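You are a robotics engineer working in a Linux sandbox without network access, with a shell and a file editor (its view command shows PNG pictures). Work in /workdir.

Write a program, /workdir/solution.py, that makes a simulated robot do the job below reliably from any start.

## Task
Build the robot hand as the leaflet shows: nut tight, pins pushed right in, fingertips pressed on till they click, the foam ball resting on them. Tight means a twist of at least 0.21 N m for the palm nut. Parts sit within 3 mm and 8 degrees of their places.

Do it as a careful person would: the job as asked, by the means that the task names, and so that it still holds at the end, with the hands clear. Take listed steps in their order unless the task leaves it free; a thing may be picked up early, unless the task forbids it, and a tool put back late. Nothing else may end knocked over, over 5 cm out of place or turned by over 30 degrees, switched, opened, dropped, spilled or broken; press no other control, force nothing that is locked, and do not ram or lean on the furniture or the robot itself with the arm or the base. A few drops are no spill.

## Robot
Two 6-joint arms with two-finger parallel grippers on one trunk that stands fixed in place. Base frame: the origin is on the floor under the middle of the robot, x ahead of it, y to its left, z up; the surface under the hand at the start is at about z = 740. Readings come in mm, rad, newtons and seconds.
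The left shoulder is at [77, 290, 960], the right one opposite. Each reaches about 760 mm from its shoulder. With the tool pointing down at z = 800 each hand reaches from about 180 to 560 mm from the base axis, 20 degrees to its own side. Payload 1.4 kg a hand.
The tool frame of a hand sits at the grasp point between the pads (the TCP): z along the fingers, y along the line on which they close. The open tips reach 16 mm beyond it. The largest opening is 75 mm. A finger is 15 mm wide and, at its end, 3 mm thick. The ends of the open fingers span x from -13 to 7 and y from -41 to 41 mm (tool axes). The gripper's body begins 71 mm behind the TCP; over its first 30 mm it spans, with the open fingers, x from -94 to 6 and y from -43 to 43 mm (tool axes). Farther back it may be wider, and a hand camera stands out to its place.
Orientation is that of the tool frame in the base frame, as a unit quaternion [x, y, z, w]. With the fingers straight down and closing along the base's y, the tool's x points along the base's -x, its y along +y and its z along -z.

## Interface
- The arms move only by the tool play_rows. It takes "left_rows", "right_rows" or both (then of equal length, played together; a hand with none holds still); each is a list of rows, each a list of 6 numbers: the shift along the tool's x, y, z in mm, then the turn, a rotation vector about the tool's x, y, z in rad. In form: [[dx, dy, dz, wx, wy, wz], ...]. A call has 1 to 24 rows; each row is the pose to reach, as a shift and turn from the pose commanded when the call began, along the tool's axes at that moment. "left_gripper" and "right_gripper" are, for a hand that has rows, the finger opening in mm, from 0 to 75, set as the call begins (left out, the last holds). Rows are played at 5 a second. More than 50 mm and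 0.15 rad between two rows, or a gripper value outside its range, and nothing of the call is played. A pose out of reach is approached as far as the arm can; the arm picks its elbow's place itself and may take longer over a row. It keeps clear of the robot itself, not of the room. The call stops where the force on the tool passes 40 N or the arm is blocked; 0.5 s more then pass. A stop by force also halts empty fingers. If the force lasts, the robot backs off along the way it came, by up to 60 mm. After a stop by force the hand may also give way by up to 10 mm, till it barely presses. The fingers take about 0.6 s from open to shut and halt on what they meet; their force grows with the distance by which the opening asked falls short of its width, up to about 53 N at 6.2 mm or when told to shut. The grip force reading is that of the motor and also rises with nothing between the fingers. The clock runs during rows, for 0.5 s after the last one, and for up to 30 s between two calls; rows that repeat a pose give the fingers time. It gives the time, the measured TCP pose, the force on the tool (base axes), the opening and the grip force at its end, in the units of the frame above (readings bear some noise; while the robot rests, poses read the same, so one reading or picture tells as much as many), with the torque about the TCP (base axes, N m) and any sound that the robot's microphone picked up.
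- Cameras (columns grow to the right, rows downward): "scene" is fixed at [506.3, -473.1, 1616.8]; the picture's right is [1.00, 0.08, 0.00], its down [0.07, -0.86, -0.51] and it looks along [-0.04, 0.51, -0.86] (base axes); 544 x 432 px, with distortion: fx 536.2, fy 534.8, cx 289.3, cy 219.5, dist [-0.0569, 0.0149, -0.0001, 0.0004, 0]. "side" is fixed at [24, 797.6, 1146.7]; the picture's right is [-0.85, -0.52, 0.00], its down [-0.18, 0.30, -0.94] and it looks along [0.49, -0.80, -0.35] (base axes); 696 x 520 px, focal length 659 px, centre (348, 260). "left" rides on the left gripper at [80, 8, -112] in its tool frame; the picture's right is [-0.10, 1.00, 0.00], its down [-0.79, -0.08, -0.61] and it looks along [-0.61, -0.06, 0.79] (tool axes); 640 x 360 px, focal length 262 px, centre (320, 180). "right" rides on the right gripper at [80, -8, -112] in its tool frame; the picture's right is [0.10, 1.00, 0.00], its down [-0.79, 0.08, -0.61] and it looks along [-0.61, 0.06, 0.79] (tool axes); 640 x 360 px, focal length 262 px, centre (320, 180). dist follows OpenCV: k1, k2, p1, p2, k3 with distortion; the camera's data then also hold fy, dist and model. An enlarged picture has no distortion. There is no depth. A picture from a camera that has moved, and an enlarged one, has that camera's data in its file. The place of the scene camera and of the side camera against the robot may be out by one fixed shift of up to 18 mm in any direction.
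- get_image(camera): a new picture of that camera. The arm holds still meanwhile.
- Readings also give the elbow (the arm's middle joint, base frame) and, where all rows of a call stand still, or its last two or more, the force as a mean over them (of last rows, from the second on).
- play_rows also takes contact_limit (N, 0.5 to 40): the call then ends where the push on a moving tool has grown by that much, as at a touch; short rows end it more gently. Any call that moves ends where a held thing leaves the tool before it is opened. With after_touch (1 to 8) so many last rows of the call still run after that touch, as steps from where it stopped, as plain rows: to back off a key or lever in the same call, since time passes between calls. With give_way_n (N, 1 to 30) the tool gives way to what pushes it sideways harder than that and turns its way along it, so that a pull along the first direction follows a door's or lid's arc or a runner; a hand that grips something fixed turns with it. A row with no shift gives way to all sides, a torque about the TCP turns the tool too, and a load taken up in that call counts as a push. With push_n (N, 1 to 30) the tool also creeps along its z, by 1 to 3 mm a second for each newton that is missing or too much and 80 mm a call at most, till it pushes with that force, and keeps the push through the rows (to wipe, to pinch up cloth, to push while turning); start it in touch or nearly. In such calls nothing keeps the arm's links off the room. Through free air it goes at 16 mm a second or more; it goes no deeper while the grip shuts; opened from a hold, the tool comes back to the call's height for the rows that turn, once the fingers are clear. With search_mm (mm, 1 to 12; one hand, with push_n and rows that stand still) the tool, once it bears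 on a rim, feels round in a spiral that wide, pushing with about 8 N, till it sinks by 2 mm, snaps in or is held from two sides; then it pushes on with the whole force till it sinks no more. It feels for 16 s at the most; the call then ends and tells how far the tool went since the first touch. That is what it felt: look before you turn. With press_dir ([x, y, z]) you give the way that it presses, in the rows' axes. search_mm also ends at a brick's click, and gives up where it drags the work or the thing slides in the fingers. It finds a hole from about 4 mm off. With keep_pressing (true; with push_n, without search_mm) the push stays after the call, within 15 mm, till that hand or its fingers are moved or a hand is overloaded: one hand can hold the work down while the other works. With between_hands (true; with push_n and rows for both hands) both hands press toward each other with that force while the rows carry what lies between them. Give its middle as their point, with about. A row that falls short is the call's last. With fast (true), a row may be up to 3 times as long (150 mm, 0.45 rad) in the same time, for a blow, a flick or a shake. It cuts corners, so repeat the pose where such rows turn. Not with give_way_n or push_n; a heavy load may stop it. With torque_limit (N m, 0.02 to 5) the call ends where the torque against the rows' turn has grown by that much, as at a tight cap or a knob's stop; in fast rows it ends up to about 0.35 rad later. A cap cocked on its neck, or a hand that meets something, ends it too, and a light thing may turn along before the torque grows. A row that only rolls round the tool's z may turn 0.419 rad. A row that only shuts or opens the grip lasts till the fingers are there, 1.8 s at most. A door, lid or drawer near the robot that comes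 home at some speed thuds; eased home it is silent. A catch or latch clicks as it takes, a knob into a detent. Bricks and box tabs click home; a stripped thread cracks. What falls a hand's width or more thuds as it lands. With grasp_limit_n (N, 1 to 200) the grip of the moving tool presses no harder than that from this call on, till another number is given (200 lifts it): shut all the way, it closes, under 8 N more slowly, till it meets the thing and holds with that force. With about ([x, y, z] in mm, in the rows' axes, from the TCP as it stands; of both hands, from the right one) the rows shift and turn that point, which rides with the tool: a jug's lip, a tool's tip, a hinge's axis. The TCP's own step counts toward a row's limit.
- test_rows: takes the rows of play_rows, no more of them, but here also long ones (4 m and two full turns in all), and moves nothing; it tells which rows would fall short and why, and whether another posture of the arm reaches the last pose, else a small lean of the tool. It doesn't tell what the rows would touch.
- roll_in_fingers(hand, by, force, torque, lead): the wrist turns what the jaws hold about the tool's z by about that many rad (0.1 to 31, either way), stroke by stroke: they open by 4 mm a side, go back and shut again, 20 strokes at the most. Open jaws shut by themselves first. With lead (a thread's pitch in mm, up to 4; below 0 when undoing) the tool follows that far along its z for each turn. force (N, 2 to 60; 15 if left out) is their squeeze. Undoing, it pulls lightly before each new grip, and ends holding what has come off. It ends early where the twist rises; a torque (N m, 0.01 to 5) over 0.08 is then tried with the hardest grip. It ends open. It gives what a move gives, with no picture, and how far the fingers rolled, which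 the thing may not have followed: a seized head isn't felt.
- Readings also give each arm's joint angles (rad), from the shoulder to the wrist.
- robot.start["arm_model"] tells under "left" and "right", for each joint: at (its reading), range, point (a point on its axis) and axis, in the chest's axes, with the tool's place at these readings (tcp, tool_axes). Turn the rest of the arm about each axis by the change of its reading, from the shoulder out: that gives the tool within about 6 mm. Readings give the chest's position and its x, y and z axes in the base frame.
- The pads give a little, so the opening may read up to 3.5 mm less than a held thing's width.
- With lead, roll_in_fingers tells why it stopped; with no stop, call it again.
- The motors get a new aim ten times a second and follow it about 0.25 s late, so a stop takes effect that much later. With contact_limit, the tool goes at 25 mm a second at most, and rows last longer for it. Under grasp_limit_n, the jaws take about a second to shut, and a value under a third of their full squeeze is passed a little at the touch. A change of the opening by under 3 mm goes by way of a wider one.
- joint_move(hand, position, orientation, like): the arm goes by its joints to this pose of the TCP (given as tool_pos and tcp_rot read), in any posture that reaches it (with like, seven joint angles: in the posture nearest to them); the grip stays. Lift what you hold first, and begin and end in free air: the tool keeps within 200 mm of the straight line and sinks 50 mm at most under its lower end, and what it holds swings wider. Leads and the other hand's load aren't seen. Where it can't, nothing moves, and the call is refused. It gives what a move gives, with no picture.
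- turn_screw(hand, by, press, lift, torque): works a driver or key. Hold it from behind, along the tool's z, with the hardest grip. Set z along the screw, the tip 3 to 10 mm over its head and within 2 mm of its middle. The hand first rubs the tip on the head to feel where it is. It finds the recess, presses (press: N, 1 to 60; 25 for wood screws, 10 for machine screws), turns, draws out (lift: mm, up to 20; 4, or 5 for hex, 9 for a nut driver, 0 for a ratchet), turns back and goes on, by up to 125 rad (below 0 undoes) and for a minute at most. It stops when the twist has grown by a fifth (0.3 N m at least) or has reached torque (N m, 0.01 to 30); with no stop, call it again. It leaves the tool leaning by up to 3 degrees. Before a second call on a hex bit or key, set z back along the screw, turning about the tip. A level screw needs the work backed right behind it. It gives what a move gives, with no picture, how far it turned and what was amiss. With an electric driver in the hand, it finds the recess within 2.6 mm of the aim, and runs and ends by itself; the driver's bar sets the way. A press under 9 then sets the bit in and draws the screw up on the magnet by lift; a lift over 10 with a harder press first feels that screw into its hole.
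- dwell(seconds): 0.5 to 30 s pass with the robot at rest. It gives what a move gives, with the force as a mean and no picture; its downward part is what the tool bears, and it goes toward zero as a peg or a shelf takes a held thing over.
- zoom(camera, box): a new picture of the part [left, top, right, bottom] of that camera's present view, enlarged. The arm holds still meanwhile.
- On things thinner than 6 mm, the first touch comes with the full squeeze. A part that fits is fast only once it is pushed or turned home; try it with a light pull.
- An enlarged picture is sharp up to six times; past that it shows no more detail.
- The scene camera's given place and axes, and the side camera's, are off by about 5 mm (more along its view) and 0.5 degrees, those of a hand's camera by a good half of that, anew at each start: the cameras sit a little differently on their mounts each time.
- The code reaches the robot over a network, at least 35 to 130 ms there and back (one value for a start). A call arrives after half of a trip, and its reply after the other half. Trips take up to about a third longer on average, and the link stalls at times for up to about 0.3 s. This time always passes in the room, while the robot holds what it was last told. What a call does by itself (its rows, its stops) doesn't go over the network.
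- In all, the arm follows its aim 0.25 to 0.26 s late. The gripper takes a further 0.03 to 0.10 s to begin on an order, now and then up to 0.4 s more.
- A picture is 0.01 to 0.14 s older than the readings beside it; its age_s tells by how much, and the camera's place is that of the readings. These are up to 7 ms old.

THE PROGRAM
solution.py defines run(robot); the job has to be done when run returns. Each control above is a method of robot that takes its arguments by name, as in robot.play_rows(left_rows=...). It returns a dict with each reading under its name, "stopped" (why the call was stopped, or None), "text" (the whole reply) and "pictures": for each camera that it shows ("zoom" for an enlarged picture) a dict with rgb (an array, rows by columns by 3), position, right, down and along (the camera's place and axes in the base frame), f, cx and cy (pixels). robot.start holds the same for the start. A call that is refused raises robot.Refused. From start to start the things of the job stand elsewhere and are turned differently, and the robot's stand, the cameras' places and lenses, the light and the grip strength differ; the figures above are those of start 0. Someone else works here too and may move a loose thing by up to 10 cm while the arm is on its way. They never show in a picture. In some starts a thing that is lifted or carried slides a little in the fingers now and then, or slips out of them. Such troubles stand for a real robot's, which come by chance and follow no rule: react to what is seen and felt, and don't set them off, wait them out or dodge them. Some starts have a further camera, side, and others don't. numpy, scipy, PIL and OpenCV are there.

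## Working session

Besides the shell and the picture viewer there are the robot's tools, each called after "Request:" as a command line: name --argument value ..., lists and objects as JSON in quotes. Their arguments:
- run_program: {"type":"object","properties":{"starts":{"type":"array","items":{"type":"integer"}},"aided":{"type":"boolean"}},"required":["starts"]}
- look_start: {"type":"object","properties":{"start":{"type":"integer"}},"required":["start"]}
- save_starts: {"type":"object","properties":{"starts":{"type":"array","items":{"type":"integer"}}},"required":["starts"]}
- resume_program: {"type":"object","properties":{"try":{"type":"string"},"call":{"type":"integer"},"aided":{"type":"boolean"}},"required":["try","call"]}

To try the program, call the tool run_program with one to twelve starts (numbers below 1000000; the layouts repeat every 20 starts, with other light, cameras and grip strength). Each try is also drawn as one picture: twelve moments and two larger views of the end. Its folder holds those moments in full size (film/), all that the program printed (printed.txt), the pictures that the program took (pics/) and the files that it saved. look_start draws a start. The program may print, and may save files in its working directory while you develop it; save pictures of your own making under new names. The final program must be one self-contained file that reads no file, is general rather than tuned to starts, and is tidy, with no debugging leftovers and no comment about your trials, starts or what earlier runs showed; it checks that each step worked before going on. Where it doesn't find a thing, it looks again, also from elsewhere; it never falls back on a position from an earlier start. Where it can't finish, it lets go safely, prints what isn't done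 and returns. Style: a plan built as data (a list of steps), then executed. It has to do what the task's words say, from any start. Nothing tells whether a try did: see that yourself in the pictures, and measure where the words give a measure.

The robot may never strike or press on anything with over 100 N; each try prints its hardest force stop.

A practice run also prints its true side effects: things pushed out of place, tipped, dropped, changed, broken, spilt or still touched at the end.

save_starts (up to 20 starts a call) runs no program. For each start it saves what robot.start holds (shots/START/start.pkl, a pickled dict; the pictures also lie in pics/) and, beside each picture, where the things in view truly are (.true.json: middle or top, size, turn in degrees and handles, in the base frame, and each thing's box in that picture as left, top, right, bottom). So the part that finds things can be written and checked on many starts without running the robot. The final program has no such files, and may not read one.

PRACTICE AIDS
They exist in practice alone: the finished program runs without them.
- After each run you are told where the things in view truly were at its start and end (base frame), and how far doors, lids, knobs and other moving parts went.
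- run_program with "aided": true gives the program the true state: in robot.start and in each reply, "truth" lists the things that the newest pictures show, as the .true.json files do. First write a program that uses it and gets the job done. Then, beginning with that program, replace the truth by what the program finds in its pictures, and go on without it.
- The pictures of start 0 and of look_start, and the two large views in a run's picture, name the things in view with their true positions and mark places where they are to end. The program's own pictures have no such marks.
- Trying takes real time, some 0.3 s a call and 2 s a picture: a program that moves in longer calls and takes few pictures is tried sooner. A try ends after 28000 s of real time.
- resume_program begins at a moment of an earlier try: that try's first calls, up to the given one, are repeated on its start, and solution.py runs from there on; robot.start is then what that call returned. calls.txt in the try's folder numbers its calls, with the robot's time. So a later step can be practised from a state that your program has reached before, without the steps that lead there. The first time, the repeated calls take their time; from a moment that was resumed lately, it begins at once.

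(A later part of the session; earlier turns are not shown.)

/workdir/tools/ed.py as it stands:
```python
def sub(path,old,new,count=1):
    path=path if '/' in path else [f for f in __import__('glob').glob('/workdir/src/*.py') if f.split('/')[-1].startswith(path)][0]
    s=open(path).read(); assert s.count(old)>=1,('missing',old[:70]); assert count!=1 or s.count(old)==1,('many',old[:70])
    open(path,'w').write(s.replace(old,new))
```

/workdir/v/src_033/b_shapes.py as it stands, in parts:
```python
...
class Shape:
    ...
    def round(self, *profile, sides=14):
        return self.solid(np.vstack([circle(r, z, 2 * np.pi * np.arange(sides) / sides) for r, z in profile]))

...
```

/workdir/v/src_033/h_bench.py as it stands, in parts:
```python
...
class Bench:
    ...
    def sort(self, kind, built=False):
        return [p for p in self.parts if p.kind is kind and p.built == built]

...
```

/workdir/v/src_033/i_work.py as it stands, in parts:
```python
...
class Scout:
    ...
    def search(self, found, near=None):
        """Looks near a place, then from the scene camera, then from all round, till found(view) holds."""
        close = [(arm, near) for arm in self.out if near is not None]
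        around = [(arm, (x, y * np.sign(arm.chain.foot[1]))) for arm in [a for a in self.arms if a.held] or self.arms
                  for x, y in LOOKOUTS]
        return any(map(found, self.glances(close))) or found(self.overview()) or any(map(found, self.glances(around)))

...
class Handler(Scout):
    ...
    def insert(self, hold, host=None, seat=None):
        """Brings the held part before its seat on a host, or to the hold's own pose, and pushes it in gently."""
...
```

```bash
cd /workdir && cat > tools/flips.py <<'E'
import re,glob,collections
pat=re.compile(r'fit (\d+) c(\d+) t=\d+ (\w) (.+?) s=([\d.]+) n=(\d+)')
out=collections.defaultdict(list)
for f in sorted(glob.glob('runs/0[23]*/dev.txt')):
    if int(f[5:8])<26: continue
    prev=None
    for line in open(f):
        m=pat.search(line)
        if not m: 
            continue
        cur=(int(m[1]),int(m[2]),m[3],m[4],float(m[5]),int(m[6]),line)
        if prev and prev[1:4]==cur[1:4] and cur[0]==prev[0]+1 and '+' not in cur[3]:
            a=prev[4]*prev[5]; b=cur[4]*cur[5]
            if a>0: out[cur[3]].append((round(b/a,2),round(b*cur[4]/(a*prev[4]),2),f[5:-8],prev[0],prev[4],prev[5],cur[4],cur[5]))
        prev=cur
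for k,v in out.items():
    v.sort(reverse=True)
    print(k,len(v))
    for x in v[:14]: print('   ',x)
E
python tools/flips.py; grep -n "waist" src/*.py | cut -c1-170
```

```text
palm nut 605
    (5.31, 28.22, '028_start56', 192, 0.16, 145, 0.85, 145)
    (4.72, 22.09, '030_start68', 194, 0.19, 144, 0.89, 145)
    (4.47, 20.01, '034_start86', 187, 0.19, 145, 0.85, 145)
    (4.41, 19.74, '028_start48', 191, 0.19, 146, 0.85, 144)
    (4.22, 17.94, '029_start66', 211, 0.2, 146, 0.85, 145)
    (4.13, 17.17, '028_start54', 179, 0.19, 146, 0.79, 145)
    (3.99, 16.18, '030_start79', 222, 0.2, 146, 0.81, 144)
    (3.94, 15.39, '029_start61', 202, 0.22, 141, 0.86, 142)
    (3.86, 14.93, '030_start77', 183, 0.22, 142, 0.85, 142)
    (3.47, 11.81, '029_start55', 197, 0.25, 138, 0.85, 141)
    (3.33, 10.8, '030_start69', 184, 0.25, 138, 0.81, 142)
    (3.32, 10.68, '034_start121', 216, 0.27, 138, 0.87, 142)
    (3.29, 10.61, '034_start77', 184, 0.27, 138, 0.87, 141)
    (3.25, 10.36, '029_start59', 204, 0.27, 139, 0.86, 142)
palm nut* 125
    (1.11, 1.17, '027_start45', 11, 0.71, 79, 0.75, 83)
    (1.08, 1.16, '029_start66', 180, 0.69, 148, 0.74, 149)
    (1.05, 1.1, '029_start63', 190, 0.62, 128, 0.65, 128)
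    (1.04, 1.09, '029_start57', 192, 0.68, 111, 0.71, 111)
    (1.04, 1.08, '030_start69', 173, 0.75, 131, 0.78, 131)
    (1.03, 1.06, '034_start90', 187, 0.77, 131, 0.79, 132)
    (1.03, 1.06, '029_start66', 195, 0.81, 126, 0.83, 127)
    (1.03, 1.05, '029_start55', 187, 0.77, 127, 0.79, 127)
    (1.02, 1.05, '034_start86', 177, 0.73, 129, 0.75, 128)
    (1.02, 1.04, '030_start79', 218, 0.69, 127, 0.7, 128)
    (1.02, 1.03, '034_start85', 176, 0.81, 131, 0.82, 132)
    (1.02, 1.03, '034_start82', 180, 0.84, 126, 0.85, 127)
    (1.02, 1.03, '034_start60', 179, 0.8, 126, 0.81, 127)
    (1.02, 1.03, '030_start79', 212, 0.77, 128, 0.78, 129)
wrist base 2664
    (1.28, 1.65, '028_start44', 14, 0.07, 1217, 0.09, 1215)
    (1.27, 1.61, '028_start52', 16, 0.11, 1248, 0.14, 1244)
    (1.19, 1.42, '028_start52', 25, 0.16, 1110, 0.19, 1116)
    (1.14, 1.3, '028_start52', 28, 0.15, 1206, 0.17, 1217)
    (1.12, 1.26, '028_start44', 10, 0.08, 1239, 0.09, 1229)
    (1.11, 1.23, '028_start52', 22, 0.09, 1263, 0.1, 1260)
    (1.1, 1.21, '028_start52', 20, 0.1, 1279, 0.11, 1275)
    (1.09, 1.18, '028_start52', 10, 0.12, 1160, 0.13, 1165)
    (1.07, 1.15, '028_start52', 37, 0.14, 1245, 0.15, 1246)
    (1.07, 1.15, '028_start44', 23, 0.14, 1081, 0.15, 1079)
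    (1.07, 1.14, '028_start52', 8, 0.15, 1126, 0.16, 1127)
    (1.07, 1.14, '028_start44', 7, 0.15, 990, 0.16, 990)
    (1.06, 1.14, '028_start52', 31, 0.13, 1138, 0.14, 1122)
    (1.06, 1.13, '028_start44', 28, 0.16, 1131, 0.17, 1129)
pin* 392
    (1.13, 1.26, '028_start51', 362, 0.6, 148, 0.67, 150)
    (1.07, 1.11, '028_start40', 381, 0.72, 41, 0.75, 42)
    (1.05, 1.08, '034_start86', 339, 0.54, 120, 0.56, 121)
    (1.04, 1.06, '034_start83', 353, 0.47, 130, 0.48, 132)
    (1.03, 1.07, '033_start61', 55, 0.58, 120, 0.6, 120)
    (1.03, 1.05, '031_start21', 55, 0.67, 118, 0.68, 120)
    (1.03, 1.03, '029_start65', 320, 0.7, 116, 0.7, 119)
    (1.02, 1.05, '028_start40', 371, 0.62, 120, 0.64, 118)
    (1.02, 1.04, '034_start86', 352, 0.5, 139, 0.51, 139)
    (1.02, 1.04, '034_start82', 345, 0.68, 145, 0.69, 146)
    (1.02, 1.04, '034_start82', 314, 0.66, 149, 0.67, 150)
    (1.02, 1.04, '030_start73', 365, 0.64, 148, 0.65, 149)
    (1.02, 1.04, '030_start73', 42, 0.56, 129, 0.57, 129)
    (1.02, 1.04, '029_start65', 358, 0.6, 146, 0.61, 147)
wrist base* 50
    (1.03, 1.04, '030_start72', 42, 0.73, 1023, 0.74, 1036)
    (1.02, 1.03, '030_start72', 46, 0.7, 1024, 0.71, 1029)
    (1.01, 1.03, '030_start69', 43, 0.71, 1110, 0.72, 1110)
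    (1.01, 1.03, '029_start61', 60, 0.74, 1178, 0.75, 1179)
    (1.01, 1.03, '028_start44', 77, 0.69, 1180, 0.7, 1180)
    (1.0, 1.0, '034_start90', 57, 0.71, 1153, 0.71, 1153)
    (1.0, 1.0, '034_start87', 46, 0.69, 1179, 0.69, 1179)
    (1.0, 1.0, '034_start86', 47, 0.71, 1167, 0.71, 1167)
    (1.0, 1.0, '034_start85', 49, 0.72, 925, 0.72, 925)
    (1.0, 1.0, '034_start83', 57, 0.73, 1129, 0.73, 1129)
    (1.0, 1.0, '034_start82', 53, 0.75, 1183, 0.75, 1183)
    (1.0, 1.0, '034_start72', 62, 0.72, 1185, 0.72, 1185)
    (1.0, 1.0, '034_start60', 49, 0.77, 1027, 0.77, 1027)
    (1.0, 1.0, '034_start121', 70, 0.76, 1177, 0.76, 1177)
motor* 440
    (1.15, 1.47, '029_start59', 140, 0.54, 166, 0.69, 149)
    (1.14, 1.33, '033_start1', 124, 0.74, 126, 0.86, 124)
    (1.1, 1.2, '033_start21', 140, 0.71, 57, 0.77, 58)
    (1.09, 1.22, '033_start101', 127, 0.69, 126, 0.77, 123)
    (1.09, 1.21, '033_start61', 135, 0.64, 127, 0.71, 125)
    (1.08, 1.21, '032_start61', 141, 0.65, 127, 0.73, 122)
    (1.08, 1.08, '034_start121', 145, 0.62, 104, 0.62, 112)
    (1.07, 1.19, '032_start81', 127, 0.62, 132, 0.69, 127)
    (1.07, 1.19, '030_start77', 134, 0.44, 76, 0.49, 73)
    (1.07, 1.18, '033_start41', 132, 0.55, 131, 0.61, 126)
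    (1.07, 1.14, '034_start77', 134, 0.44, 64, 0.47, 64)
    (1.05, 1.16, '029_start61', 122, 0.68, 127, 0.75, 121)
    (1.04, 1.11, '034_start121', 135, 0.6, 133, 0.64, 130)
    (1.04, 1.11, '032_start101', 144, 0.57, 135, 0.61, 131)
motor 1307
    (1.89, 3.09, '034_start90', 117, 0.19, 248, 0.31, 288)
    (1.76, 2.69, '028_start48', 132, 0.19, 255, 0.29, 294)
    (1.71, 2.51, '029_start57', 105, 0.17, 255, 0.25, 296)
    (1.66, 2.41, '029_start55', 138, 0.2, 257, 0.29, 295)
    (1.66, 2.37, '028_start56', 133, 0.21, 240, 0.3, 279)
    (1.64, 2.33, '029_start65', 157, 0.19, 251, 0.27, 289)
    (1.63, 2.38, '034_start60', 109, 0.26, 233, 0.38, 260)
    (1.63, 2.3, '030_start72', 181, 0.17, 250, 0.24, 288)
    (1.6, 2.23, '032_start101', 165, 0.28, 225, 0.39, 259)
    (1.6, 2.22, '034_start72', 164, 0.18, 250, 0.25, 288)
    (1.58, 2.2, '033_start101', 148, 0.28, 228, 0.39, 259)
    (1.57, 2.14, '028_start51', 107, 0.25, 250, 0.34, 289)
    (1.57, 2.13, '028_start50', 123, 0.25, 250, 0.34, 288)
    (1.57, 2.11, '034_start121', 177, 0.23, 248, 0.31, 288)
palm plate* 128
    (1.01, 1.03, '030_start79', 191, 0.73, 1044, 0.74, 1044)
    (1.01, 1.01, '030_start79', 188, 0.73, 1032, 0.73, 1043)
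    (1.0, 1.0, '034_start90', 169, 0.77, 1020, 0.77, 1020)
    (1.0, 1.0, '034_start90', 166, 0.75, 1034, 0.75, 1037)
    (1.0, 1.0, '034_start90', 163, 0.74, 1035, 0.74, 1034)
    (1.0, 1.0, '034_start87', 165, 0.73, 999, 0.73, 999)
    (1.0, 1.0, '034_start87', 162, 0.73, 1032, 0.73, 1032)
    (1.0, 1.0, '034_start87', 159, 0.73, 1041, 0.73, 1042)
    (1.0, 1.0, '034_start86', 159, 0.78, 990, 0.78, 990)
    (1.0, 1.0, '034_start86', 156, 0.78, 1021, 0.78, 1021)
    (1.0, 1.0, '034_start86', 153, 0.78, 1021, 0.78, 1021)
    (1.0, 1.0, '034_start85', 158, 0.77, 986, 0.77, 986)
    (1.0, 1.0, '034_start85', 155, 0.76, 1021, 0.76, 1021)
    (1.0, 1.0, '034_start85', 152, 0.76, 1021, 0.76, 1021)
palm plate 418
    (1.45, 2.18, '034_start87', 178, 0.12, 994, 0.18, 962)
    (1.42, 2.08, '034_start90', 182, 0.13, 832, 0.19, 810)
    (1.42, 2.06, '029_start57', 184, 0.11, 856, 0.16, 835)
    (1.42, 2.02, '034_start72', 187, 0.14, 860, 0.2, 852)
    (1.39, 1.99, '028_start48', 176, 0.14, 1034, 0.2, 1009)
    (1.36, 1.84, '028_start56', 177, 0.14, 1039, 0.19, 1039)
    (1.35, 1.88, '028_start44', 199, 0.13, 887, 0.18, 868)
    (1.35, 1.78, '034_start60', 174, 0.16, 788, 0.21, 813)
    (1.34, 1.86, '029_start59', 186, 0.13, 1046, 0.18, 1014)
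    (1.32, 1.79, '028_start54', 164, 0.14, 1047, 0.19, 1015)
    (1.32, 1.75, '030_start60', 174, 0.15, 814, 0.2, 803)
    (1.31, 1.77, '030_start68', 179, 0.17, 810, 0.23, 782)
    (1.31, 1.74, '029_start66', 170, 0.15, 1034, 0.2, 1013)
    (1.27, 1.61, '030_start60', 166, 0.3, 845, 0.38, 848)
finger* 415
    (1.97, 3.74, '034_start86', 208, 0.29, 276, 0.55, 287)
    (1.7, 2.95, '034_start60', 259, 0.41, 257, 0.71, 253)
    (1.16, 1.26, '034_start87', 277, 0.58, 189, 0.63, 202)
    (1.13, 1.31, '028_start50', 236, 0.49, 231, 0.57, 224)
    (1.12, 1.25, '028_start53', 237, 0.5, 255, 0.56, 255)
    (1.12, 1.24, '028_start54', 224, 0.52, 265, 0.58, 265)
    (1.11, 1.19, '034_start86', 207, 0.27, 268, 0.29, 276)
    (1.09, 1.13, '028_start44', 290, 0.62, 186, 0.64, 197)
    (1.08, 1.19, '030_start64', 229, 0.5, 236, 0.55, 232)
    (1.08, 1.16, '029_start62', 235, 0.51, 246, 0.55, 246)
    (1.08, 1.1, '028_start40', 272, 0.56, 220, 0.57, 233)
    (1.06, 1.14, '028_start50', 239, 0.55, 224, 0.59, 221)
    (1.05, 1.1, '028_start44', 312, 0.57, 277, 0.6, 275)
    (1.05, 1.09, '034_start90', 298, 0.66, 177, 0.69, 177)
finger 1755
    (2.63, 6.39, '029_start61', 295, 0.07, 350, 0.17, 379)
    (2.49, 6.24, '034_start83', 260, 0.04, 430, 0.1, 429)
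    (2.49, 6.08, '034_start86', 248, 0.09, 404, 0.22, 411)
    (2.47, 6.17, '030_start72', 259, 0.06, 231, 0.15, 228)
    (2.29, 5.22, '034_start83', 286, 0.07, 381, 0.16, 381)
    (2.24, 4.8, '030_start77', 274, 0.07, 374, 0.15, 391)
    (2.06, 3.82, '029_start57', 293, 0.07, 352, 0.13, 390)
    (2.01, 4.01, '034_start121', 299, 0.11, 381, 0.22, 382)
    (2.0, 3.75, '028_start48', 281, 0.08, 304, 0.15, 324)
    (1.89, 3.47, '029_start66', 279, 0.06, 444, 0.11, 458)
    (1.86, 3.26, '034_start77', 274, 0.08, 379, 0.14, 403)
    (1.84, 3.39, '034_start77', 267, 0.13, 365, 0.24, 363)
    (1.83, 3.36, '030_start77', 267, 0.12, 364, 0.22, 364)
    (1.82, 3.27, '030_start60', 230, 0.1, 224, 0.18, 226)
pin 1358
    (2.51, 6.19, '030_start79', 401, 0.15, 118, 0.37, 120)
    (2.49, 6.58, '029_start59', 369, 0.14, 138, 0.37, 130)
    (2.45, 5.93, '030_start73', 350, 0.12, 130, 0.29, 132)
    (2.42, 6.04, '030_start68', 307, 0.1, 121, 0.25, 117)
    (2.4, 5.73, '029_start63', 404, 0.13, 122, 0.31, 123)
    (2.39, 4.93, '030_start73', 342, 0.31, 96, 0.64, 111)
    (2.34, 5.4, '028_start44', 353, 0.13, 137, 0.3, 139)
    (2.25, 5.06, '028_start49', 386, 0.16, 123, 0.36, 123)
    (2.21, 4.82, '029_start58', 397, 0.16, 124, 0.35, 125)
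    (2.2, 4.84, '028_start44', 412, 0.15, 120, 0.33, 120)
    (2.19, 4.77, '034_start82', 390, 0.17, 125, 0.37, 126)
    (2.17, 4.55, '028_start53', 399, 0.1, 124, 0.21, 128)
    (2.16, 4.7, '034_start90', 392, 0.17, 125, 0.37, 124)
    (2.16, 3.98, '028_start50', 329, 0.19, 110, 0.35, 129)
fingertip* 284
    (1.11, 1.09, '034_start82', 49, 0.81, 49, 0.8, 55)
    (1.09, 1.09, '030_start68', 378, 0.95, 35, 0.95, 38)
    (1.05, 1.07, '030_start68', 397, 0.87, 41, 0.89, 42)
    (1.05, 1.05, '030_start73', 445, 0.94, 39, 0.94, 41)
    (1.04, 1.05, '034_start82', 406, 0.93, 36, 0.94, 37)
    (1.04, 1.05, '028_start53', 415, 0.92, 35, 0.93, 36)
    (1.04, 1.05, '028_start50', 404, 0.92, 41, 0.93, 42)
    (1.04, 1.03, '034_start87', 426, 0.91, 39, 0.9, 41)
    (1.04, 1.03, '029_start57', 397, 0.94, 38, 0.93, 40)
    (1.03, 1.07, '034_start77', 402, 0.88, 41, 0.91, 41)
    (1.03, 1.05, '029_start57', 389, 0.79, 43, 0.81, 43)
    (1.03, 1.05, '028_start50', 412, 0.89, 43, 0.9, 44)
    (1.03, 1.03, '034_start85', 407, 0.94, 38, 0.94, 39)
    (1.03, 1.03, '034_start83', 436, 0.95, 38, 0.95, 39)
foam ball* 103
    (1.06, 1.11, '030_start68', 414, 0.81, 162, 0.85, 163)
    (1.03, 1.05, '028_start54', 408, 0.79, 153, 0.81, 153)
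    (1.03, 1.04, '030_start60', 428, 0.84, 161, 0.85, 164)
    (1.02, 1.05, '029_start63', 443, 0.76, 162, 0.78, 161)
    (1.02, 1.05, '029_start58', 478, 0.7, 164, 0.72, 163)
    (1.02, 1.03, '030_start68', 422, 0.85, 162, 0.86, 163)
    (1.02, 1.03, '029_start65', 443, 0.8, 162, 0.81, 163)
    (1.02, 1.03, '028_start56', 429, 0.76, 159, 0.77, 160)
    (1.01, 1.04, '034_start83', 444, 0.76, 162, 0.78, 160)
    (1.01, 1.03, '034_start90', 432, 0.75, 158, 0.76, 158)
    (1.01, 1.03, '030_start69', 420, 0.8, 151, 0.81, 151)
    (1.01, 1.03, '029_start57', 414, 0.72, 168, 0.73, 168)
    (1.01, 1.03, '028_start52', 456, 0.68, 159, 0.69, 159)
    (1.01, 1.03, '028_start40', 434, 0.8, 171, 0.81, 171)
foam ball 160
    (1.17, 1.36, '030_start79', 451, 0.19, 156, 0.22, 158)
    (1.04, 1.09, '034_start87', 450, 0.46, 158, 0.48, 158)
    (1.04, 1.07, '030_start72', 445, 0.65, 158, 0.67, 159)
    (1.03, 1.07, '030_start69', 430, 0.6, 160, 0.62, 160)
    (1.03, 1.06, '034_start72', 419, 0.65, 163, 0.67, 163)
    (1.03, 1.05, '034_start121', 438, 0.79, 158, 0.81, 158)
    (1.03, 1.05, '028_start49', 444, 0.79, 152, 0.81, 152)
    (1.02, 1.05, '034_start86', 449, 0.83, 163, 0.85, 163)
    (1.02, 1.05, '028_start49', 445, 0.81, 152, 0.83, 152)
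    (1.02, 1.05, '028_start48', 426, 0.67, 161, 0.69, 160)
    (1.02, 1.04, '034_start87', 452, 0.48, 158, 0.49, 158)
    (1.02, 1.04, '028_start56', 439, 0.81, 160, 0.82, 162)
    (1.02, 1.04, '028_start56', 438, 0.79, 161, 0.81, 160)
    (1.02, 1.03, '034_start90', 439, 0.66, 161, 0.67, 161)
fingertip 1
    (0.43, 0.19, '029_start58', 409, 0.91, 65, 0.4, 64)
src/c_parts.py:145:    hover: how far over it the open jaws stop to look; waist: the height about which it looks much the same reversed.
src/c_parts.py:158:    waist: float = 0.0
src/c_parts.py:192:             count=3, waist=21, depth=17, stages=((12, 13), (0, 3)), gloss=0.25, weight=1)
src/c_parts.py:198:           hover=45, waist=8.45, depth=13, stages=((4, 9.5),), sinks=10.5)
src/c_parts.py:208:           count=3, hover=45, waist=9.5, depth=9, stages=((4, 6),))
src/i_work.py:155:        if not known and (part.kind is NUT or part.kind.waist and part.rolls):
src/i_work.py:156:            T = fit.T @ shift(z=2 * part.kind.waist) @ DOWN
```

```bash
cd /workdir && cat > tools/flips.py <<'E'
import re,glob,collections
pat=re.compile(r'fit (\d+) c(\d+) t=\d+ (\w) (.+?) s=([\d.]+) n=(\d+) d=\[(.*?)\] r=\[(.*?)\] z=(\S+) tilt=\[(.*?)\]')
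out=collections.defaultdict(list)
for f in sorted(glob.glob('runs/0[23]*/dev.txt')):
    if int(f[5:8])<26: continue
    prev=None
    for line in open(f):
        m=pat.search(line)
        if not m: continue
        cur=(int(m[1]),int(m[2]),m[3],m[4],float(m[5]),int(m[6]),float(m[9]),max(abs(float(x)) for x in m[10].split()))
        if prev and prev[1:4]==cur[1:4] and cur[0]==prev[0]+1 and prev[4]>0.42:
            a=prev[4]*prev[5]; b=cur[4]*cur[5]
            if cur[3]=='palm nut' and 10<abs(cur[6]-prev[6])<24 and prev[6]<30 or cur[3] in('motor','fingertip') and cur[7]>30:
                out[cur[3]].append((round(b/a,2),round(b*cur[4]/(a*prev[4]),2),f[5:-8],prev[0],prev[4],prev[5],cur[4],cur[5]))
        prev=cur
for k,v in out.items():
    v.sort(reverse=True)
    print(k,len(v))
    for x in v[:13]: print('   ',x)
E
python tools/flips.py
```

```text
palm nut 56
    (1.37, 1.48, '029_start66', 175, 0.66, 155, 0.71, 198)
    (1.35, 1.43, '026_start45', 1, 0.67, 155, 0.71, 198)
    (1.32, 1.36, '027_start45', 1, 0.66, 155, 0.68, 198)
    (1.16, 1.58, '034_start87', 182, 0.56, 162, 0.76, 139)
    (1.08, 1.64, '034_start87', 186, 0.53, 170, 0.8, 122)
    (1.02, 0.82, '034_start87', 184, 0.64, 151, 0.51, 194)
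    (1.0, 0.79, '034_start87', 180, 0.62, 155, 0.49, 197)
    (0.92, 0.68, '030_start79', 209, 0.67, 155, 0.49, 196)
    (0.92, 0.66, '029_start63', 187, 0.68, 155, 0.49, 197)
    (0.9, 0.63, '029_start66', 192, 0.73, 153, 0.51, 197)
    (0.9, 0.63, '028_start40', 177, 0.74, 154, 0.52, 197)
    (0.89, 0.62, '029_start55', 184, 0.74, 155, 0.52, 196)
    (0.88, 0.6, '027_start45', 13, 0.73, 154, 0.5, 197)
motor 65
    (0.71, 0.38, '034_start87', 39, 0.6, 217, 0.32, 288)
    (0.7, 0.5, '030_start101', 66, 0.63, 223, 0.45, 218)
    (0.7, 0.5, '030_start101', 60, 0.6, 223, 0.43, 217)
    (0.7, 0.47, '029_start57', 135, 0.62, 211, 0.42, 217)
    (0.68, 0.48, '030_start101', 72, 0.63, 223, 0.44, 218)
    (0.68, 0.48, '030_start101', 63, 0.6, 224, 0.42, 219)
    (0.68, 0.48, '030_start101', 57, 0.63, 224, 0.44, 219)
    (0.67, 0.47, '032_start101', 60, 0.62, 247, 0.44, 232)
    (0.66, 0.45, '030_start101', 69, 0.62, 224, 0.42, 219)
    (0.63, 0.43, '029_start57', 130, 0.56, 243, 0.38, 226)
    (0.58, 0.38, '030_start81', 60, 0.63, 270, 0.42, 233)
    (0.57, 0.38, '030_start81', 57, 0.66, 272, 0.44, 233)
    (0.56, 0.4, '030_start81', 69, 0.68, 283, 0.48, 226)
fingertip 1
    (0.43, 0.19, '029_start58', 409, 0.91, 65, 0.4, 64)
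```

```bash
cd /workdir && python - <<'E'
import sys; sys.path.insert(0,'tools')
from ed import sub
sub('i_', "if other.score * other.length > fit.score * fit.length:", "if other.score ** 2 * other.length > fit.score ** 2 * fit.length:")
E
cat src/a_geometry.py src/b_shapes.py src/c_parts.py
```

```text
"""Builds the robot hand of the leaflet: motors, palm plate, nut, fingers, pins, fingertips, ball.

Every part has a small solid model. Its edges are fitted to the pictures, so that the held part and
its seat are measured by the same hand camera, and the arm's own errors drop out.
Lengths are in mm, angles in rad, poses are 4 x 4 matrices.
"""
from contextlib import suppress
from copy import copy
from dataclasses import dataclass, replace
from functools import cached_property, partial
from itertools import permutations, product

import cv2
import numpy as np
from scipy.optimize import least_squares
from scipy.spatial import ConvexHull
from scipy.spatial.distance import cdist
from scipy.spatial.transform import Rotation

TABLE = 740.0
DEG = np.pi / 180
THIRD = 2 * np.pi / 3
EX, EY, EZ = np.eye(3)


# ---------------------------------------------------------------- poses

def unit(v):
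    v = np.asarray(v, float)
    return v / np.maximum(np.linalg.norm(v, axis=-1, keepdims=True), 1e-12)


def pose(rotation, position=(0, 0, 0)):
    T = np.eye(4)
    T[:3, :3], T[:3, 3] = rotation, position
    return T


def shift(x=0.0, y=0.0, z=0.0):
    return pose(np.eye(3), (x, y, z))


def turn(rotvec):
    return pose(cv2.Rodrigues(np.asarray(rotvec, float))[0])


def inv(T):
    return pose(T[:3, :3].T, -T[:3, :3].T @ T[:3, 3])


def carry(T, points):
    return np.asarray(points, float) @ T[:3, :3].T + T[:3, 3]


def from_row(row):
    return shift(*row[:3]) @ turn(row[3:])


def to_row(T):
    return np.r_[T[:3, 3], Rotation.from_matrix(T[:3, :3]).as_rotvec()]


def gap(A, B):
    """Distance and angle between two poses."""
    row = to_row(inv(A) @ B)
    return np.linalg.norm(row[:3]), np.linalg.norm(row[3:])


def blend(A, B, share):
    return A @ from_row(share * to_row(inv(A) @ B))


def heading(v):
    return np.arctan2(v[1], v[0])


def wrap(angle, period=2 * np.pi):
    return (angle + period / 2) % period - period / 2


def angle_between(a, b):
    return np.arccos(np.clip(unit(a) @ unit(b), -1, 1))


def swing(a, b):
    """The least turn that takes direction a to direction b."""
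    return turn(unit(np.cross(a, b)) * angle_between(a, b))


def spun(T, centre, axis, degrees):
    return [shift(*centre) @ turn(axis * angle * DEG) @ shift(*-centre) @ T for angle in degrees]


def standing(x, y, yaw=0.0, z=TABLE):
    return shift(x, y, z) @ turn(EZ * yaw)


# ---------------------------------------------------------------- arm kinematics

class Chain:
    """The six joints of an arm: a turret, three pitch joints, a side swing and a roll."""
    USED = [0, 1, 3, 4, 5, 6]

    def __init__(self, model, chest):
        self.rest = np.array(model["at"])[self.USED]
        self.low, self.high = np.array(model["range"])[self.USED].T
        self.points = np.array(model["point"])[self.USED] + chest
        self.axes = unit(np.array(model["axis"])[self.USED])
        axes = Rotation.from_matrix(np.array(model["tool_axes"]).T).as_matrix()
        self.tool = pose(axes, np.array(model["tcp"]) + chest)
        wrist = self.points[5] + self.axes[5] * ((self.points[4] - self.points[5]) @ self.axes[5])
        self.wrist = carry(inv(self.tool), wrist)
        self.foot = self.points[0, :2]
        self.offset = np.linalg.norm(self.points[1, :2] - self.foot)
        self.upper, self.fore, self.drop = np.linalg.norm(np.diff([*self.points[1:4], wrist], axis=0), axis=1)
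        self.zero = self._angles(self.tool[None])[0]
        nudged = np.array([self.forward(self.rest + 0.01 * e) for e in np.eye(6)])
        self.sign = np.sign(np.diag(self._angles(nudged) - self.zero))

    def links(self, q):
        """How far each link has moved from its rest pose."""
        T, moved = np.eye(4), []
        for point, axis, angle in zip(self.points, self.axes, q - self.rest):
            R = cv2.Rodrigues(axis * angle)[0]
            T = T @ pose(R, point - R @ point)
            moved.append(T)
        return moved

    def forward(self, q):
        return self.links(q)[-1] @ self.tool

    def jacobian(self, q, point=(0, 0, 0)):
        """The shift (m) and turn of a point of the tool for a turn of each joint, in the base's axes."""
        links = np.array(self.links(q))
        axes = np.einsum("jab,jb->ja", links[:, :3, :3], self.axes)
        points = np.einsum("jab,jb->ja", links[:, :3, :3], self.points) + links[:, :3, 3]
        return np.c_[np.cross(axes, carry(links[-1] @ self.tool, point) - points) / 1000, axes].T

    def _angles(self, T):
        x, z = T[:, :3, 0], T[:, :3, 2]
        wrist = T[:, :3, :3] @ self.wrist + T[:, :3, 3]
        flat = wrist[:, :2] - self.foot
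        out = np.c_[unit(flat), np.zeros(len(T))]
        side = np.cross(EZ, out)
        pitch = np.arctan2((z * out).sum(1), -z[:, 2])
        lean = np.arcsin(np.clip((z * side).sum(1), -1, 1))
        inward = -(out * np.cos(pitch)[:, None] + EZ * np.sin(pitch)[:, None])
        roll = np.arctan2((np.cross(inward, x) * z).sum(1), (inward * x).sum(1))
        r = np.linalg.norm(flat, axis=1) - self.offset - self.drop * np.sin(pitch)
        h = wrist[:, 2] - self.points[1, 2] + self.drop * np.cos(pitch)
        cosine = (r * r + h * h - self.upper ** 2 - self.fore ** 2) / (2 * self.upper * self.fore)
        elbow = np.where(np.abs(cosine) < 1.04, np.arccos(np.clip(cosine, -1, 0.997)), np.nan)
        shoulder = np.arctan2(r, h) - np.arctan2(self.fore * np.sin(elbow), self.upper + self.fore * np.cos(elbow))
        return np.c_[np.arctan2(flat[:, 1], flat[:, 0]), shoulder, elbow, -pitch - shoulder - elbow, lean, roll]

    def inverse(self, T):
        """Joint angles for one pose or many; NaN where the arm is too short."""
        q = self.rest + self.sign * (self._angles(np.reshape(T, (-1, 4, 4))) - self.zero)
        return q.reshape(np.shape(T)[:-2] + (6,))

    def slack(self, q):
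        """The least angle that any joint has left; below zero it is out of reach."""
        room = np.minimum(q - self.low, self.high - q)
        room[..., 2] -= 0.48
        return np.nan_to_num(room.min(-1), nan=-1.0)


# ---------------------------------------------------------------- solid models

EYE = np.eye(4)


def spread(length):
    """Shares of a length, about one to the millimetre."""
    count = max(2, round(length))
    return (np.arange(count) + 0.5) / count


def circle(radius, z, angles):
    return np.c_[radius * np.cos(angles), radius * np.sin(angles), np.full(len(angles), float(z))]


def corners(xs, ys, zs):
    return np.array([(x, y, z) for x in xs for y in ys for z in zs], float)


class Shape:
    """Convex solids, edges (point, tangent), flanks (centre, axis, radius, slope) and globes (centre, radius)."""

    def __init__(self):
        self.solids, self.edges, self.flanks, self.globes = [], [], [], []

    def solid(self, points):
        points = np.asarray(points, float)
        planes = np.unique(ConvexHull(points).equations.round(4), axis=0)
        self.solids.append((planes, points))
        return self

    def line(self, *points, closed=False):
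        points = np.array(points + points[:closed], float)
            along = a + np.outer(spread(np.linalg.norm(b - a)), b - a)
            self.edges.append(np.c_[along, np.tile(unit(b - a), (len(along), 1))])
        return self

    def rings(self, *rings):
        for radius, z in rings:
            angles = 2 * np.pi * spread(2 * np.pi * radius)
            self.edges.append(np.c_[circle(radius, z, angles), circle(1, 0, angles + np.pi / 2)])
        return self

    def flank(self, *profile):
        for (r0, z0), (r1, z1) in zip(profile, profile[1:]):
            self.flanks.append(np.array([(0, 0, z0 + s * (z1 - z0), *EZ, r0 + s * (r1 - r0), (r1 - r0) / (z1 - z0))
                                         for s in spread(np.hypot(r1 - r0, z1 - z0))]))
        return self

    def round(self, *profile, sides=14):
        return self.solid(np.vstack([circle(r, z, 2 * np.pi * np.arange(sides) / sides) for r, z in profile]))

    def lathe(self, *profile):
        return self.round(*profile).flank(*profile)

    def globe(self, radius, z):
        self.globes.append((EZ * z, radius))
        angles = np.linspace(-1.4, 1.4, 7)
        return self.round(*zip(radius * np.cos(angles), z + radius * np.sin(angles)))

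    def tube(self, inner, outer, bottom, top, sides=12):
        for k in range(sides):
            angles = 2 * np.pi * np.array([k - 0.05, k + 1.05]) / sides
            self.solid(np.vstack([circle(r, z, angles) for r in (inner * 1.045, outer) for z in (bottom, top)]))
        return self

    def add(self, other, T=EYE, swell=0.0):
        R = T[:3, :3]
        for planes, points in other.solids:
            normals = planes[:, :3] @ R.T
            self.solids.append((np.c_[normals, planes[:, 3] - swell - normals @ T[:3, 3]], carry(T, points)))
        self.edges += [np.c_[carry(T, e[:, :3]), e[:, 3:] @ R.T] for e in other.edges]
        self.flanks += [np.c_[carry(T, f[:, :3]), f[:, 3:6] @ R.T, f[:, 6:]] for f in other.flanks]
        self.globes += [(carry(T, centre), radius) for centre, radius in other.globes]
        return self

    def around(self, other, count=3):
        for k in range(count):
            self.add(other, turn(EZ * 2 * np.pi * k / count))
        return self

    def points(self):
        return np.vstack([points for _, points in self.solids])

    def skin(self, grain=4.0):
        """Points about a grain apart all over the solids."""
        found = [self.points()]
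        for _, points in self.solids:
            for a, b, c in points[ConvexHull(points).simplices]:
                count = 1 + int(1.5 * np.linalg.norm([b - a, c - a, c - b], axis=1).max() / grain)
                u, v = np.array(np.triu_indices(count + 1)) / count
                found.append(np.outer(u, a) + np.outer(v - u, b) + np.outer(1 - v, c))
        found = np.vstack(found)
        found = found[np.unique(np.round(found / grain).astype(int) @ (1, 1000, 1000000), return_index=True)[1]]
        return found[self.distance(found) > -1]

    def _planes(self):
        sizes = [len(planes) for planes, _ in self.solids]
        return np.vstack([planes for planes, _ in self.solids]).astype(np.float32), np.cumsum([0] + sizes[:-1])

    def distance(self, points):
        """A lower bound of each point's distance from the solids; below zero inside."""
        planes, starts = self._planes()
        heights = np.asarray(points, np.float32) @ planes[:, :3].T + planes[:, 3]
        return np.maximum.reduceat(heights, starts, axis=-1).min(-1)

    def hides(self, points, eye, swell=-0.15):
        """Which of the points the solids hide from the eye."""
        if not self.solids or not len(points):
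            return np.zeros(len(points), bool)
        planes, starts = self._planes()
        near = points.astype(np.float32) @ planes[:, :3].T + (planes[:, 3] - swell)
        far = (planes[:, :3] @ eye + planes[:, 3] - swell).astype(np.float32)
        with np.errstate(divide="ignore", invalid="ignore"):
            cut = near / (near - far)
        enter = np.where(near > 0, np.where(far > 0, 2, cut), 0)
        leave = np.where((far > 0) & (near <= 0), cut, 1)
        return (np.maximum.reduceat(enter, starts, axis=1) < np.minimum.reduceat(leave, starts, axis=1)).any(1)

    def outline(self, eye):
        """Points, tangents and curve numbers of all edges and silhouettes, hidden ones too."""
        curves = list(self.edges)
        for flank in self.flanks:
            centre, axis, radius, slope = flank[:, :3], flank[:, 3:6], flank[:, 6:7], flank[:, 7:]
            height = ((eye - centre) * axis).sum(1, keepdims=True)
            toward = eye - centre - height * axis
            cosine = (radius + slope * height) / np.maximum(np.linalg.norm(toward, axis=1, keepdims=True), 1e-6)
            sine, toward = np.sqrt(np.maximum(1 - cosine ** 2, 0)), unit(toward)
            across = np.cross(axis, toward)
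            both = []
            for side in (1, -1):
                out = cosine * toward + side * sine * across
                both.append(np.c_[centre + radius * out, side * unit(axis + slope * out)][sine[:, 0] > 0])
            curves.append(np.vstack(both))
        for centre, radius in self.globes:
            rise = radius ** 2 / max(np.linalg.norm(eye - centre), radius + 1)
            rim = Shape().rings((np.sqrt(radius ** 2 - rise ** 2), rise))
            curves += Shape().add(rim, shift(*centre) @ swing(EZ, eye - centre)).edges
        stack = np.vstack(curves)
        return stack[:, :3], stack[:, 3:], np.repeat(np.arange(len(curves)), [len(c) for c in curves])


# ---------------------------------------------------------------- the parts and the gripper

DOWN = pose(np.diag([-1.0, 1, -1]))
QUARTER, FLAT = turn(EZ * 90 * DEG), turn(-EY * 90 * DEG)
JAW_TIP = 14.9
PEG = shift(-31.95, 0, 86.35)
GREEN, LIGHT, DARK, BLUE, RED, ORANGE, BRASS, WOOD, KNOWN = range(9)


def base_shape():
    cup = Shape().tube(13.2, 16.5, 30, 46).rings((13.2, 46), (16.5, 46.9), (16.5, 30)).flank((16.5, 30), (16.5, 46.9))
    shape = Shape().round((61, 0), (61, 12), sides=24).rings((61, 11.5), (61, 1.3))
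    shape.round((45.85, 12), (45.85, 27.8), (43.7, 30), sides=24).flank((45.85, 12), (45.85, 27.8))
    shape.rings((45.85, 12), (45.85, 27.8)).around(Shape().add(cup, shift(23)))
    shape.around(Shape().add(Shape().rings((1.12, 13.5)), turn(EZ * 30 * DEG) @ shift(54)), 6)
    return shape.lathe((4, 30), (4, 91.7)).rings((2.96, 92.9))


def motor_shape():
    shape = Shape().lathe((13, 0.55), (13, 41.35)).lathe((2.95, 42.1), (2.95, 47.7), (1.8, 49))
    return shape.rings((13, 0.55), (13.27, 20.8), (13.27, 27), (13, 29.8), (13, 41.35), (2.95, 42.1), (1.8, 49))


def plate_shape():
    half, thick, top = 14.5, 7.2, 30.8
    arm = Shape().solid(corners((0, 67), (-half, half), (0, thick))).solid(corners((39, 67), (-half, half), (thick, top)))
    for z in (0, thick):
        arm.line((11, -half, z), (67, -half, z), (67, half, z), (11, half, z))
    for x, y, _ in corners((39, 67), (-half, half), (0,)):
        arm.line((x, y, thick), (x, y, top))
    for box in (((39, 67), (-half, half), (top,)), ((43.7, 62.3), (-7.35, 7.35), (top,))):
        arm.line(*corners(*box)[[0, 1, 3, 2]], closed=True)
    arm.add(Shape().rings((3.9, thick)), shift(23)).add(Shape().rings((3.7, half)), shift(53, 0, 21) @ turn(EX * 90 * DEG))
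    return Shape().around(arm).rings((4.35, thick))


def nut_shape():
    shape = Shape().lathe((14, 3.4), (14, 13.5)).lathe((9.15, 0.3), (9.15, 3.4))
    return shape.rings((14, 3.4), (13.9, 13.5), (4.3, 14), (9.15, 0.3), (4.3, 0))


def finger_shape():
    outline = np.array([(7, 0), (7, 26.6), (21.6, 56.6), (-24.2, 86.35), (-39.9, 86.35), (-39.9, 78.65),
                        (5.05, 52.7), (-7, 26), (-7, 0)])
    faces = [np.insert(outline, 1, y, axis=1) for y in (-6.97, 6.97)]
    shape = Shape().line(*faces[0], closed=True).line(*faces[1], closed=True)
    for a, b in zip(*faces):
        shape.line(a, b)
    for link in ([0, 1, 7, 8], [1, 2, 6, 7], [2, 3, 4, 5, 6]):
        shape.solid(np.vstack([face[link] for face in faces]))
    shape.add(Shape().lathe((2.95, 0), (2.95, 8.15), (2, 9)).rings((2.95, 0), (2.95, 8.15)), PEG)
    return shape.add(Shape().rings((6.1, -7.3), (6.1, 7.3)), shift(12, 0, 55) @ turn(EX * 90 * DEG))


def pin_shape():
    ends = [circle(9.06, z, (30 + 60 * np.arange(6)) * DEG) for z in (0.1, 15.8)]
    shape = Shape().solid(np.vstack(ends)).line(*ends[0], closed=True).line(*ends[1], closed=True)
    for a, b in zip(*ends):
        shape.line(a, b)
    return shape.lathe((1.4, -27.7), (2.95, -26), (2.95, 0.1)).rings((1.4, -27.7), (2.95, -26), (2.95, 0.1))


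def jaw_shape():
    inner = [(5.49, 0, JAW_TIP), (5.8, 0, 0.8), (6.03, 3.22, -51.4)]
    outer = [(5.49, 2.97, JAW_TIP), (5.99, 7.56, -12.4), (6.07, 21.63, -46.1)]
    rear = [(-6.18, 0, JAW_TIP), (-26.7, 0.5, -9.4), (-45.6, 2.1, -29.4)]
    shape = Shape().line(*outer).line(outer[0], inner[0], *rear)
    shape.solid(inner[:2] + outer[:2] + rear[:2] + [(-6.18, 2.97, JAW_TIP), (-26.7, 6, -9.4)])
    shape.solid(inner[1:] + outer[1:] + rear[1:] + [(-45.6, 14, -29.4), (-26.7, 6, -9.4), (-45.6, 21.6, -51.4)])
    return shape.solid([rear[2], (-45.6, 14, -29.4), inner[2], outer[2], *corners((-94, 6), (3.3, 21.6), (-62, -71))])


def wrist_shape():
    """The gripper's body, the camera on its stick and the wrist."""
    shape = Shape().solid(corners((-94, 6), (-44, 44), (-101, -71))).solid(corners((-5, 85), (-14, 14), (-131, -116)))
    shape.solid(carry(shift(80, 0, -112) @ turn(-EY * 38 * DEG), corners((-14, 14), (-22, 22), (-28, 0))))
    return shape.add(Shape().round((42, -101), (42, -200), sides=8), shift(-44))


JAW, WRIST, MIRROR = jaw_shape(), wrist_shape(), np.diag([1.0, -1, 1, 1])


def jaws(opening):
    return Shape().add(JAW, shift(0, opening / 2)).add(JAW, shift(0, -opening / 2) @ MIRROR)


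def gripper(opening):
    return jaws(opening).add(WRIST)


@dataclass(eq=False)
class Grasp:
    """The tool's pose in the part's frame, the part's width there, and how little the grasp is liked.

    The jaws come and go square to their closing line, except in a skew grasp, which they leave along their own axis.
    """
    tool: np.ndarray
    width: float
    cost: float
    skew: bool = False


def grasps(place, width, leans=(0, 11, 22, 33, 44, 54, -11, -22, -33, -44), dislike=1.0):
    """Grasps from above a place, leaning about the jaws' line; the jaws' lowest corner is level with it."""
    found = []
    for lean in np.array(leans) * DEG:
        rise = 5.9 * (np.cos(lean) + abs(np.sin(lean)))
        tool = place @ shift(z=rise) @ turn(-EY * lean) @ DOWN @ shift(z=5.9 - JAW_TIP)
        found.append(Grasp(tool, width, lean ** 2 * (dislike if lean > 0 else 2)))
    return found


def either_way(place, width, **more):
    return grasps(place, width, **more) + grasps(place @ turn(EZ * np.pi), width, **more)


@dataclass(eq=False)
class Rest:
    """A way in which a part can lie on the table, and the grasps that take it from there."""
    T: np.ndarray
    grasps: list


def fallen(T, place, width, **more):
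    return Rest(T, either_way(inv(T) @ place, width, **more))


def fallen_finger(side):
    """A finger on its flat side is taken by the middle link."""
    flat = turn(EX * side * 90 * DEG)
    place = shift(5, 0, 37) @ turn(-EY * 65 * DEG) @ inv(flat) @ shift(z=-5)
    options = grasps(place, 13.5, (-52, -44, -33, -22, -11, 11, 33))
    options += grasps(place @ shift(-2) @ turn(EZ * np.pi), 13.5, (-11, 11, 33))
    return Rest(shift(z=7.2) @ flat, [replace(grasp, cost=0, skew=True) for grasp in options])


@dataclass(eq=False)
class Kind:
    """A sort of part.

    colours: the least share of each; gloss: the share that may mirror the table; fold: its symmetry about z.
    It enters its seat along its own -z and meets it depth mm from home.
    hover: how far over it the open jaws stop to look; waist: the height about which it looks much the same reversed.
    stages: how far from home it is aimed on its way in, and how far from home it may then still be.
    pushes: the forces (N) that it is pushed in with; nudge: how far the aim is moved after a miss.
    sinks: how far from home it may be let go; pace: how far it is carried in a row.
    rests: the usual one comes first, and each is a quarter turn from the one before.
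    """
    name: str
    shape: Shape
    colours: dict
    rests: list
    count: int = 1
    fold: int = 24
    hover: float = 60.0
    waist: float = 0.0
    depth: float = 0.0
    stages: tuple = ()
    pushes: tuple = (2.0, 4.0)
    gloss: float = 0.0
    nudge: float = 1.2
    sinks: float = 4.0
    pace: float = 24.0
    squeeze: float = 200.0
    weight: float = 0.0

    def __post_init__(self):
        points = self.shape.points()
        self.middle = (points.min(0) + points.max(0)) / 2 * (1 if self.fold == 1 else EZ)
        self.radius = np.linalg.norm(points - self.middle, axis=1).max()
        self.turns = np.array([turn(EZ * 2 * np.pi * k / self.fold) for k in range(self.fold)])
        self.skin, self.grasps = self.shape.skin(), self.rests[0].grasps

    def rest(self, T):
        return max(self.rests, key=lambda rest: ((rest.T @ self.turns)[:, 2, :3] @ T[2, :3]).max())

    def resting(self, rest, place, step):
        """The poses that look different, a step of yaw apart, with the middle over a place on the table."""
        period = 2 * np.pi / self.fold if abs(rest.T[2, 2]) > 0.9 else 2 * np.pi
        centred = shift(*-carry(rest.T, self.middle)[:2]) @ rest.T
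        return [standing(*place[:2], yaw) @ centred for yaw in np.arange(0, period - 0.01 if period > 1 else 0.01, step)]


BASE = Kind("wrist base", base_shape(), {LIGHT: 0.1, DARK: 0.15},
            [Rest(EYE, [g for k in range(6) for g in grasps(standing(0, 0, k * 20 * DEG, 60), 8, (0, 8, 15, 22, 28, 34))])],
            fold=3, hover=48, gloss=0.1, weight=12.3)
MOTOR = Kind("motor", motor_shape(), {LIGHT: 0.01, DARK: 0, BLUE: 0.04},
             [Rest(EYE, grasps(shift(z=21), 26) + grasps(shift(z=29), 26, (56,), dislike=2)),
              fallen(shift(z=13) @ FLAT, shift(-29, 0, 5.5), 26)],
             count=3, waist=21, depth=17, stages=((12, 13), (0, 3)), gloss=0.25, weight=1)
PLATE = Kind("palm plate", plate_shape(), {LIGHT: 0.4}, [Rest(EYE, either_way(shift(53, 0, 11) @ QUARTER, 28))],
             fold=3, depth=21, stages=((15, 17), (0, 3)), gloss=0.3, weight=2)
NUT = Kind("palm nut", nut_shape(), {BRASS: 0.6},
           [Rest(EYE, grasps(shift(z=3), 28)), fallen(shift(z=14) @ FLAT, shift(-10.5, 0, 6.5), 28),
            fallen(shift(z=13.7) @ DOWN, shift(z=2), 28)],
           hover=45, waist=8.45, depth=13, stages=((4, 9.5),), sinks=10.5)
FINGER = Kind("finger", finger_shape(), {BLUE: 0.85},
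              [Rest(shift(z=8) @ turn(-EY * 2 * DEG), either_way(shift(z=52), 14)), fallen_finger(1), fallen_finger(-1),
               Rest(shift(z=6.5) @ turn(-EY * 67.3 * DEG), either_way(shift(6, 0, 50), 14))],
              count=3, fold=1, hover=65, depth=24, stages=((19, 20), (0, 3)), nudge=2.5, sinks=11)
PIN = Kind("pin", pin_shape(), {RED: 0.4},
           [fallen(shift(z=7.9) @ FLAT, shift(-9, 0, 2.4), 18.1, dislike=4), fallen(shift(z=15.9) @ DOWN, shift(z=2), 18.1)],
           count=3, fold=6, hover=40, depth=27, stages=((23, 23.5), (14, 16), (0, 8)), pushes=(1.2, 2.8), sinks=9)
TIP = Kind("fingertip", Shape().lathe((8, 0), (8, 12.3)).globe(8, 12.3).rings((8, 0)), {ORANGE: 0.6},
           [Rest(EYE, grasps(shift(z=3), 16)), fallen(shift(z=8) @ FLAT, shift(-10.5, 0, 2), 16)],
           count=3, hover=45, waist=9.5, depth=9, stages=((4, 6),))
BALL = Kind("foam ball", Shape().globe(24.9, 25), {LIGHT: 0.85}, [Rest(EYE, grasps(shift(z=16), 50))],
            depth=9, stages=((0, 5),), pushes=(0.7,), sinks=6, pace=12, squeeze=8)
UPRIGHT = FINGER.rests[0]
KINDS = (BASE, PLATE, FINGER, BALL, MOTOR, NUT, PIN, TIP)
CLAMPS, CLAMPED = either_way(inv(FLAT) @ shift(6, 0, -5) @ QUARTER, 55), 46.1
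POKES = [Grasp(standing(0, 0, yaw * DEG, 4) @ turn(-EY * lean * DEG) @ DOWN @ turn(EZ * roll * DEG) @ shift(z=-JAW_TIP), 0, lean / 70, True)
         for yaw, lean, roll in product(range(0, 360, 12), (10, 40, 68), (0, 90, -90))]
HOLDER = Shape().solid(corners((-13, 13), (-13, 13), (-1, 21)))
```

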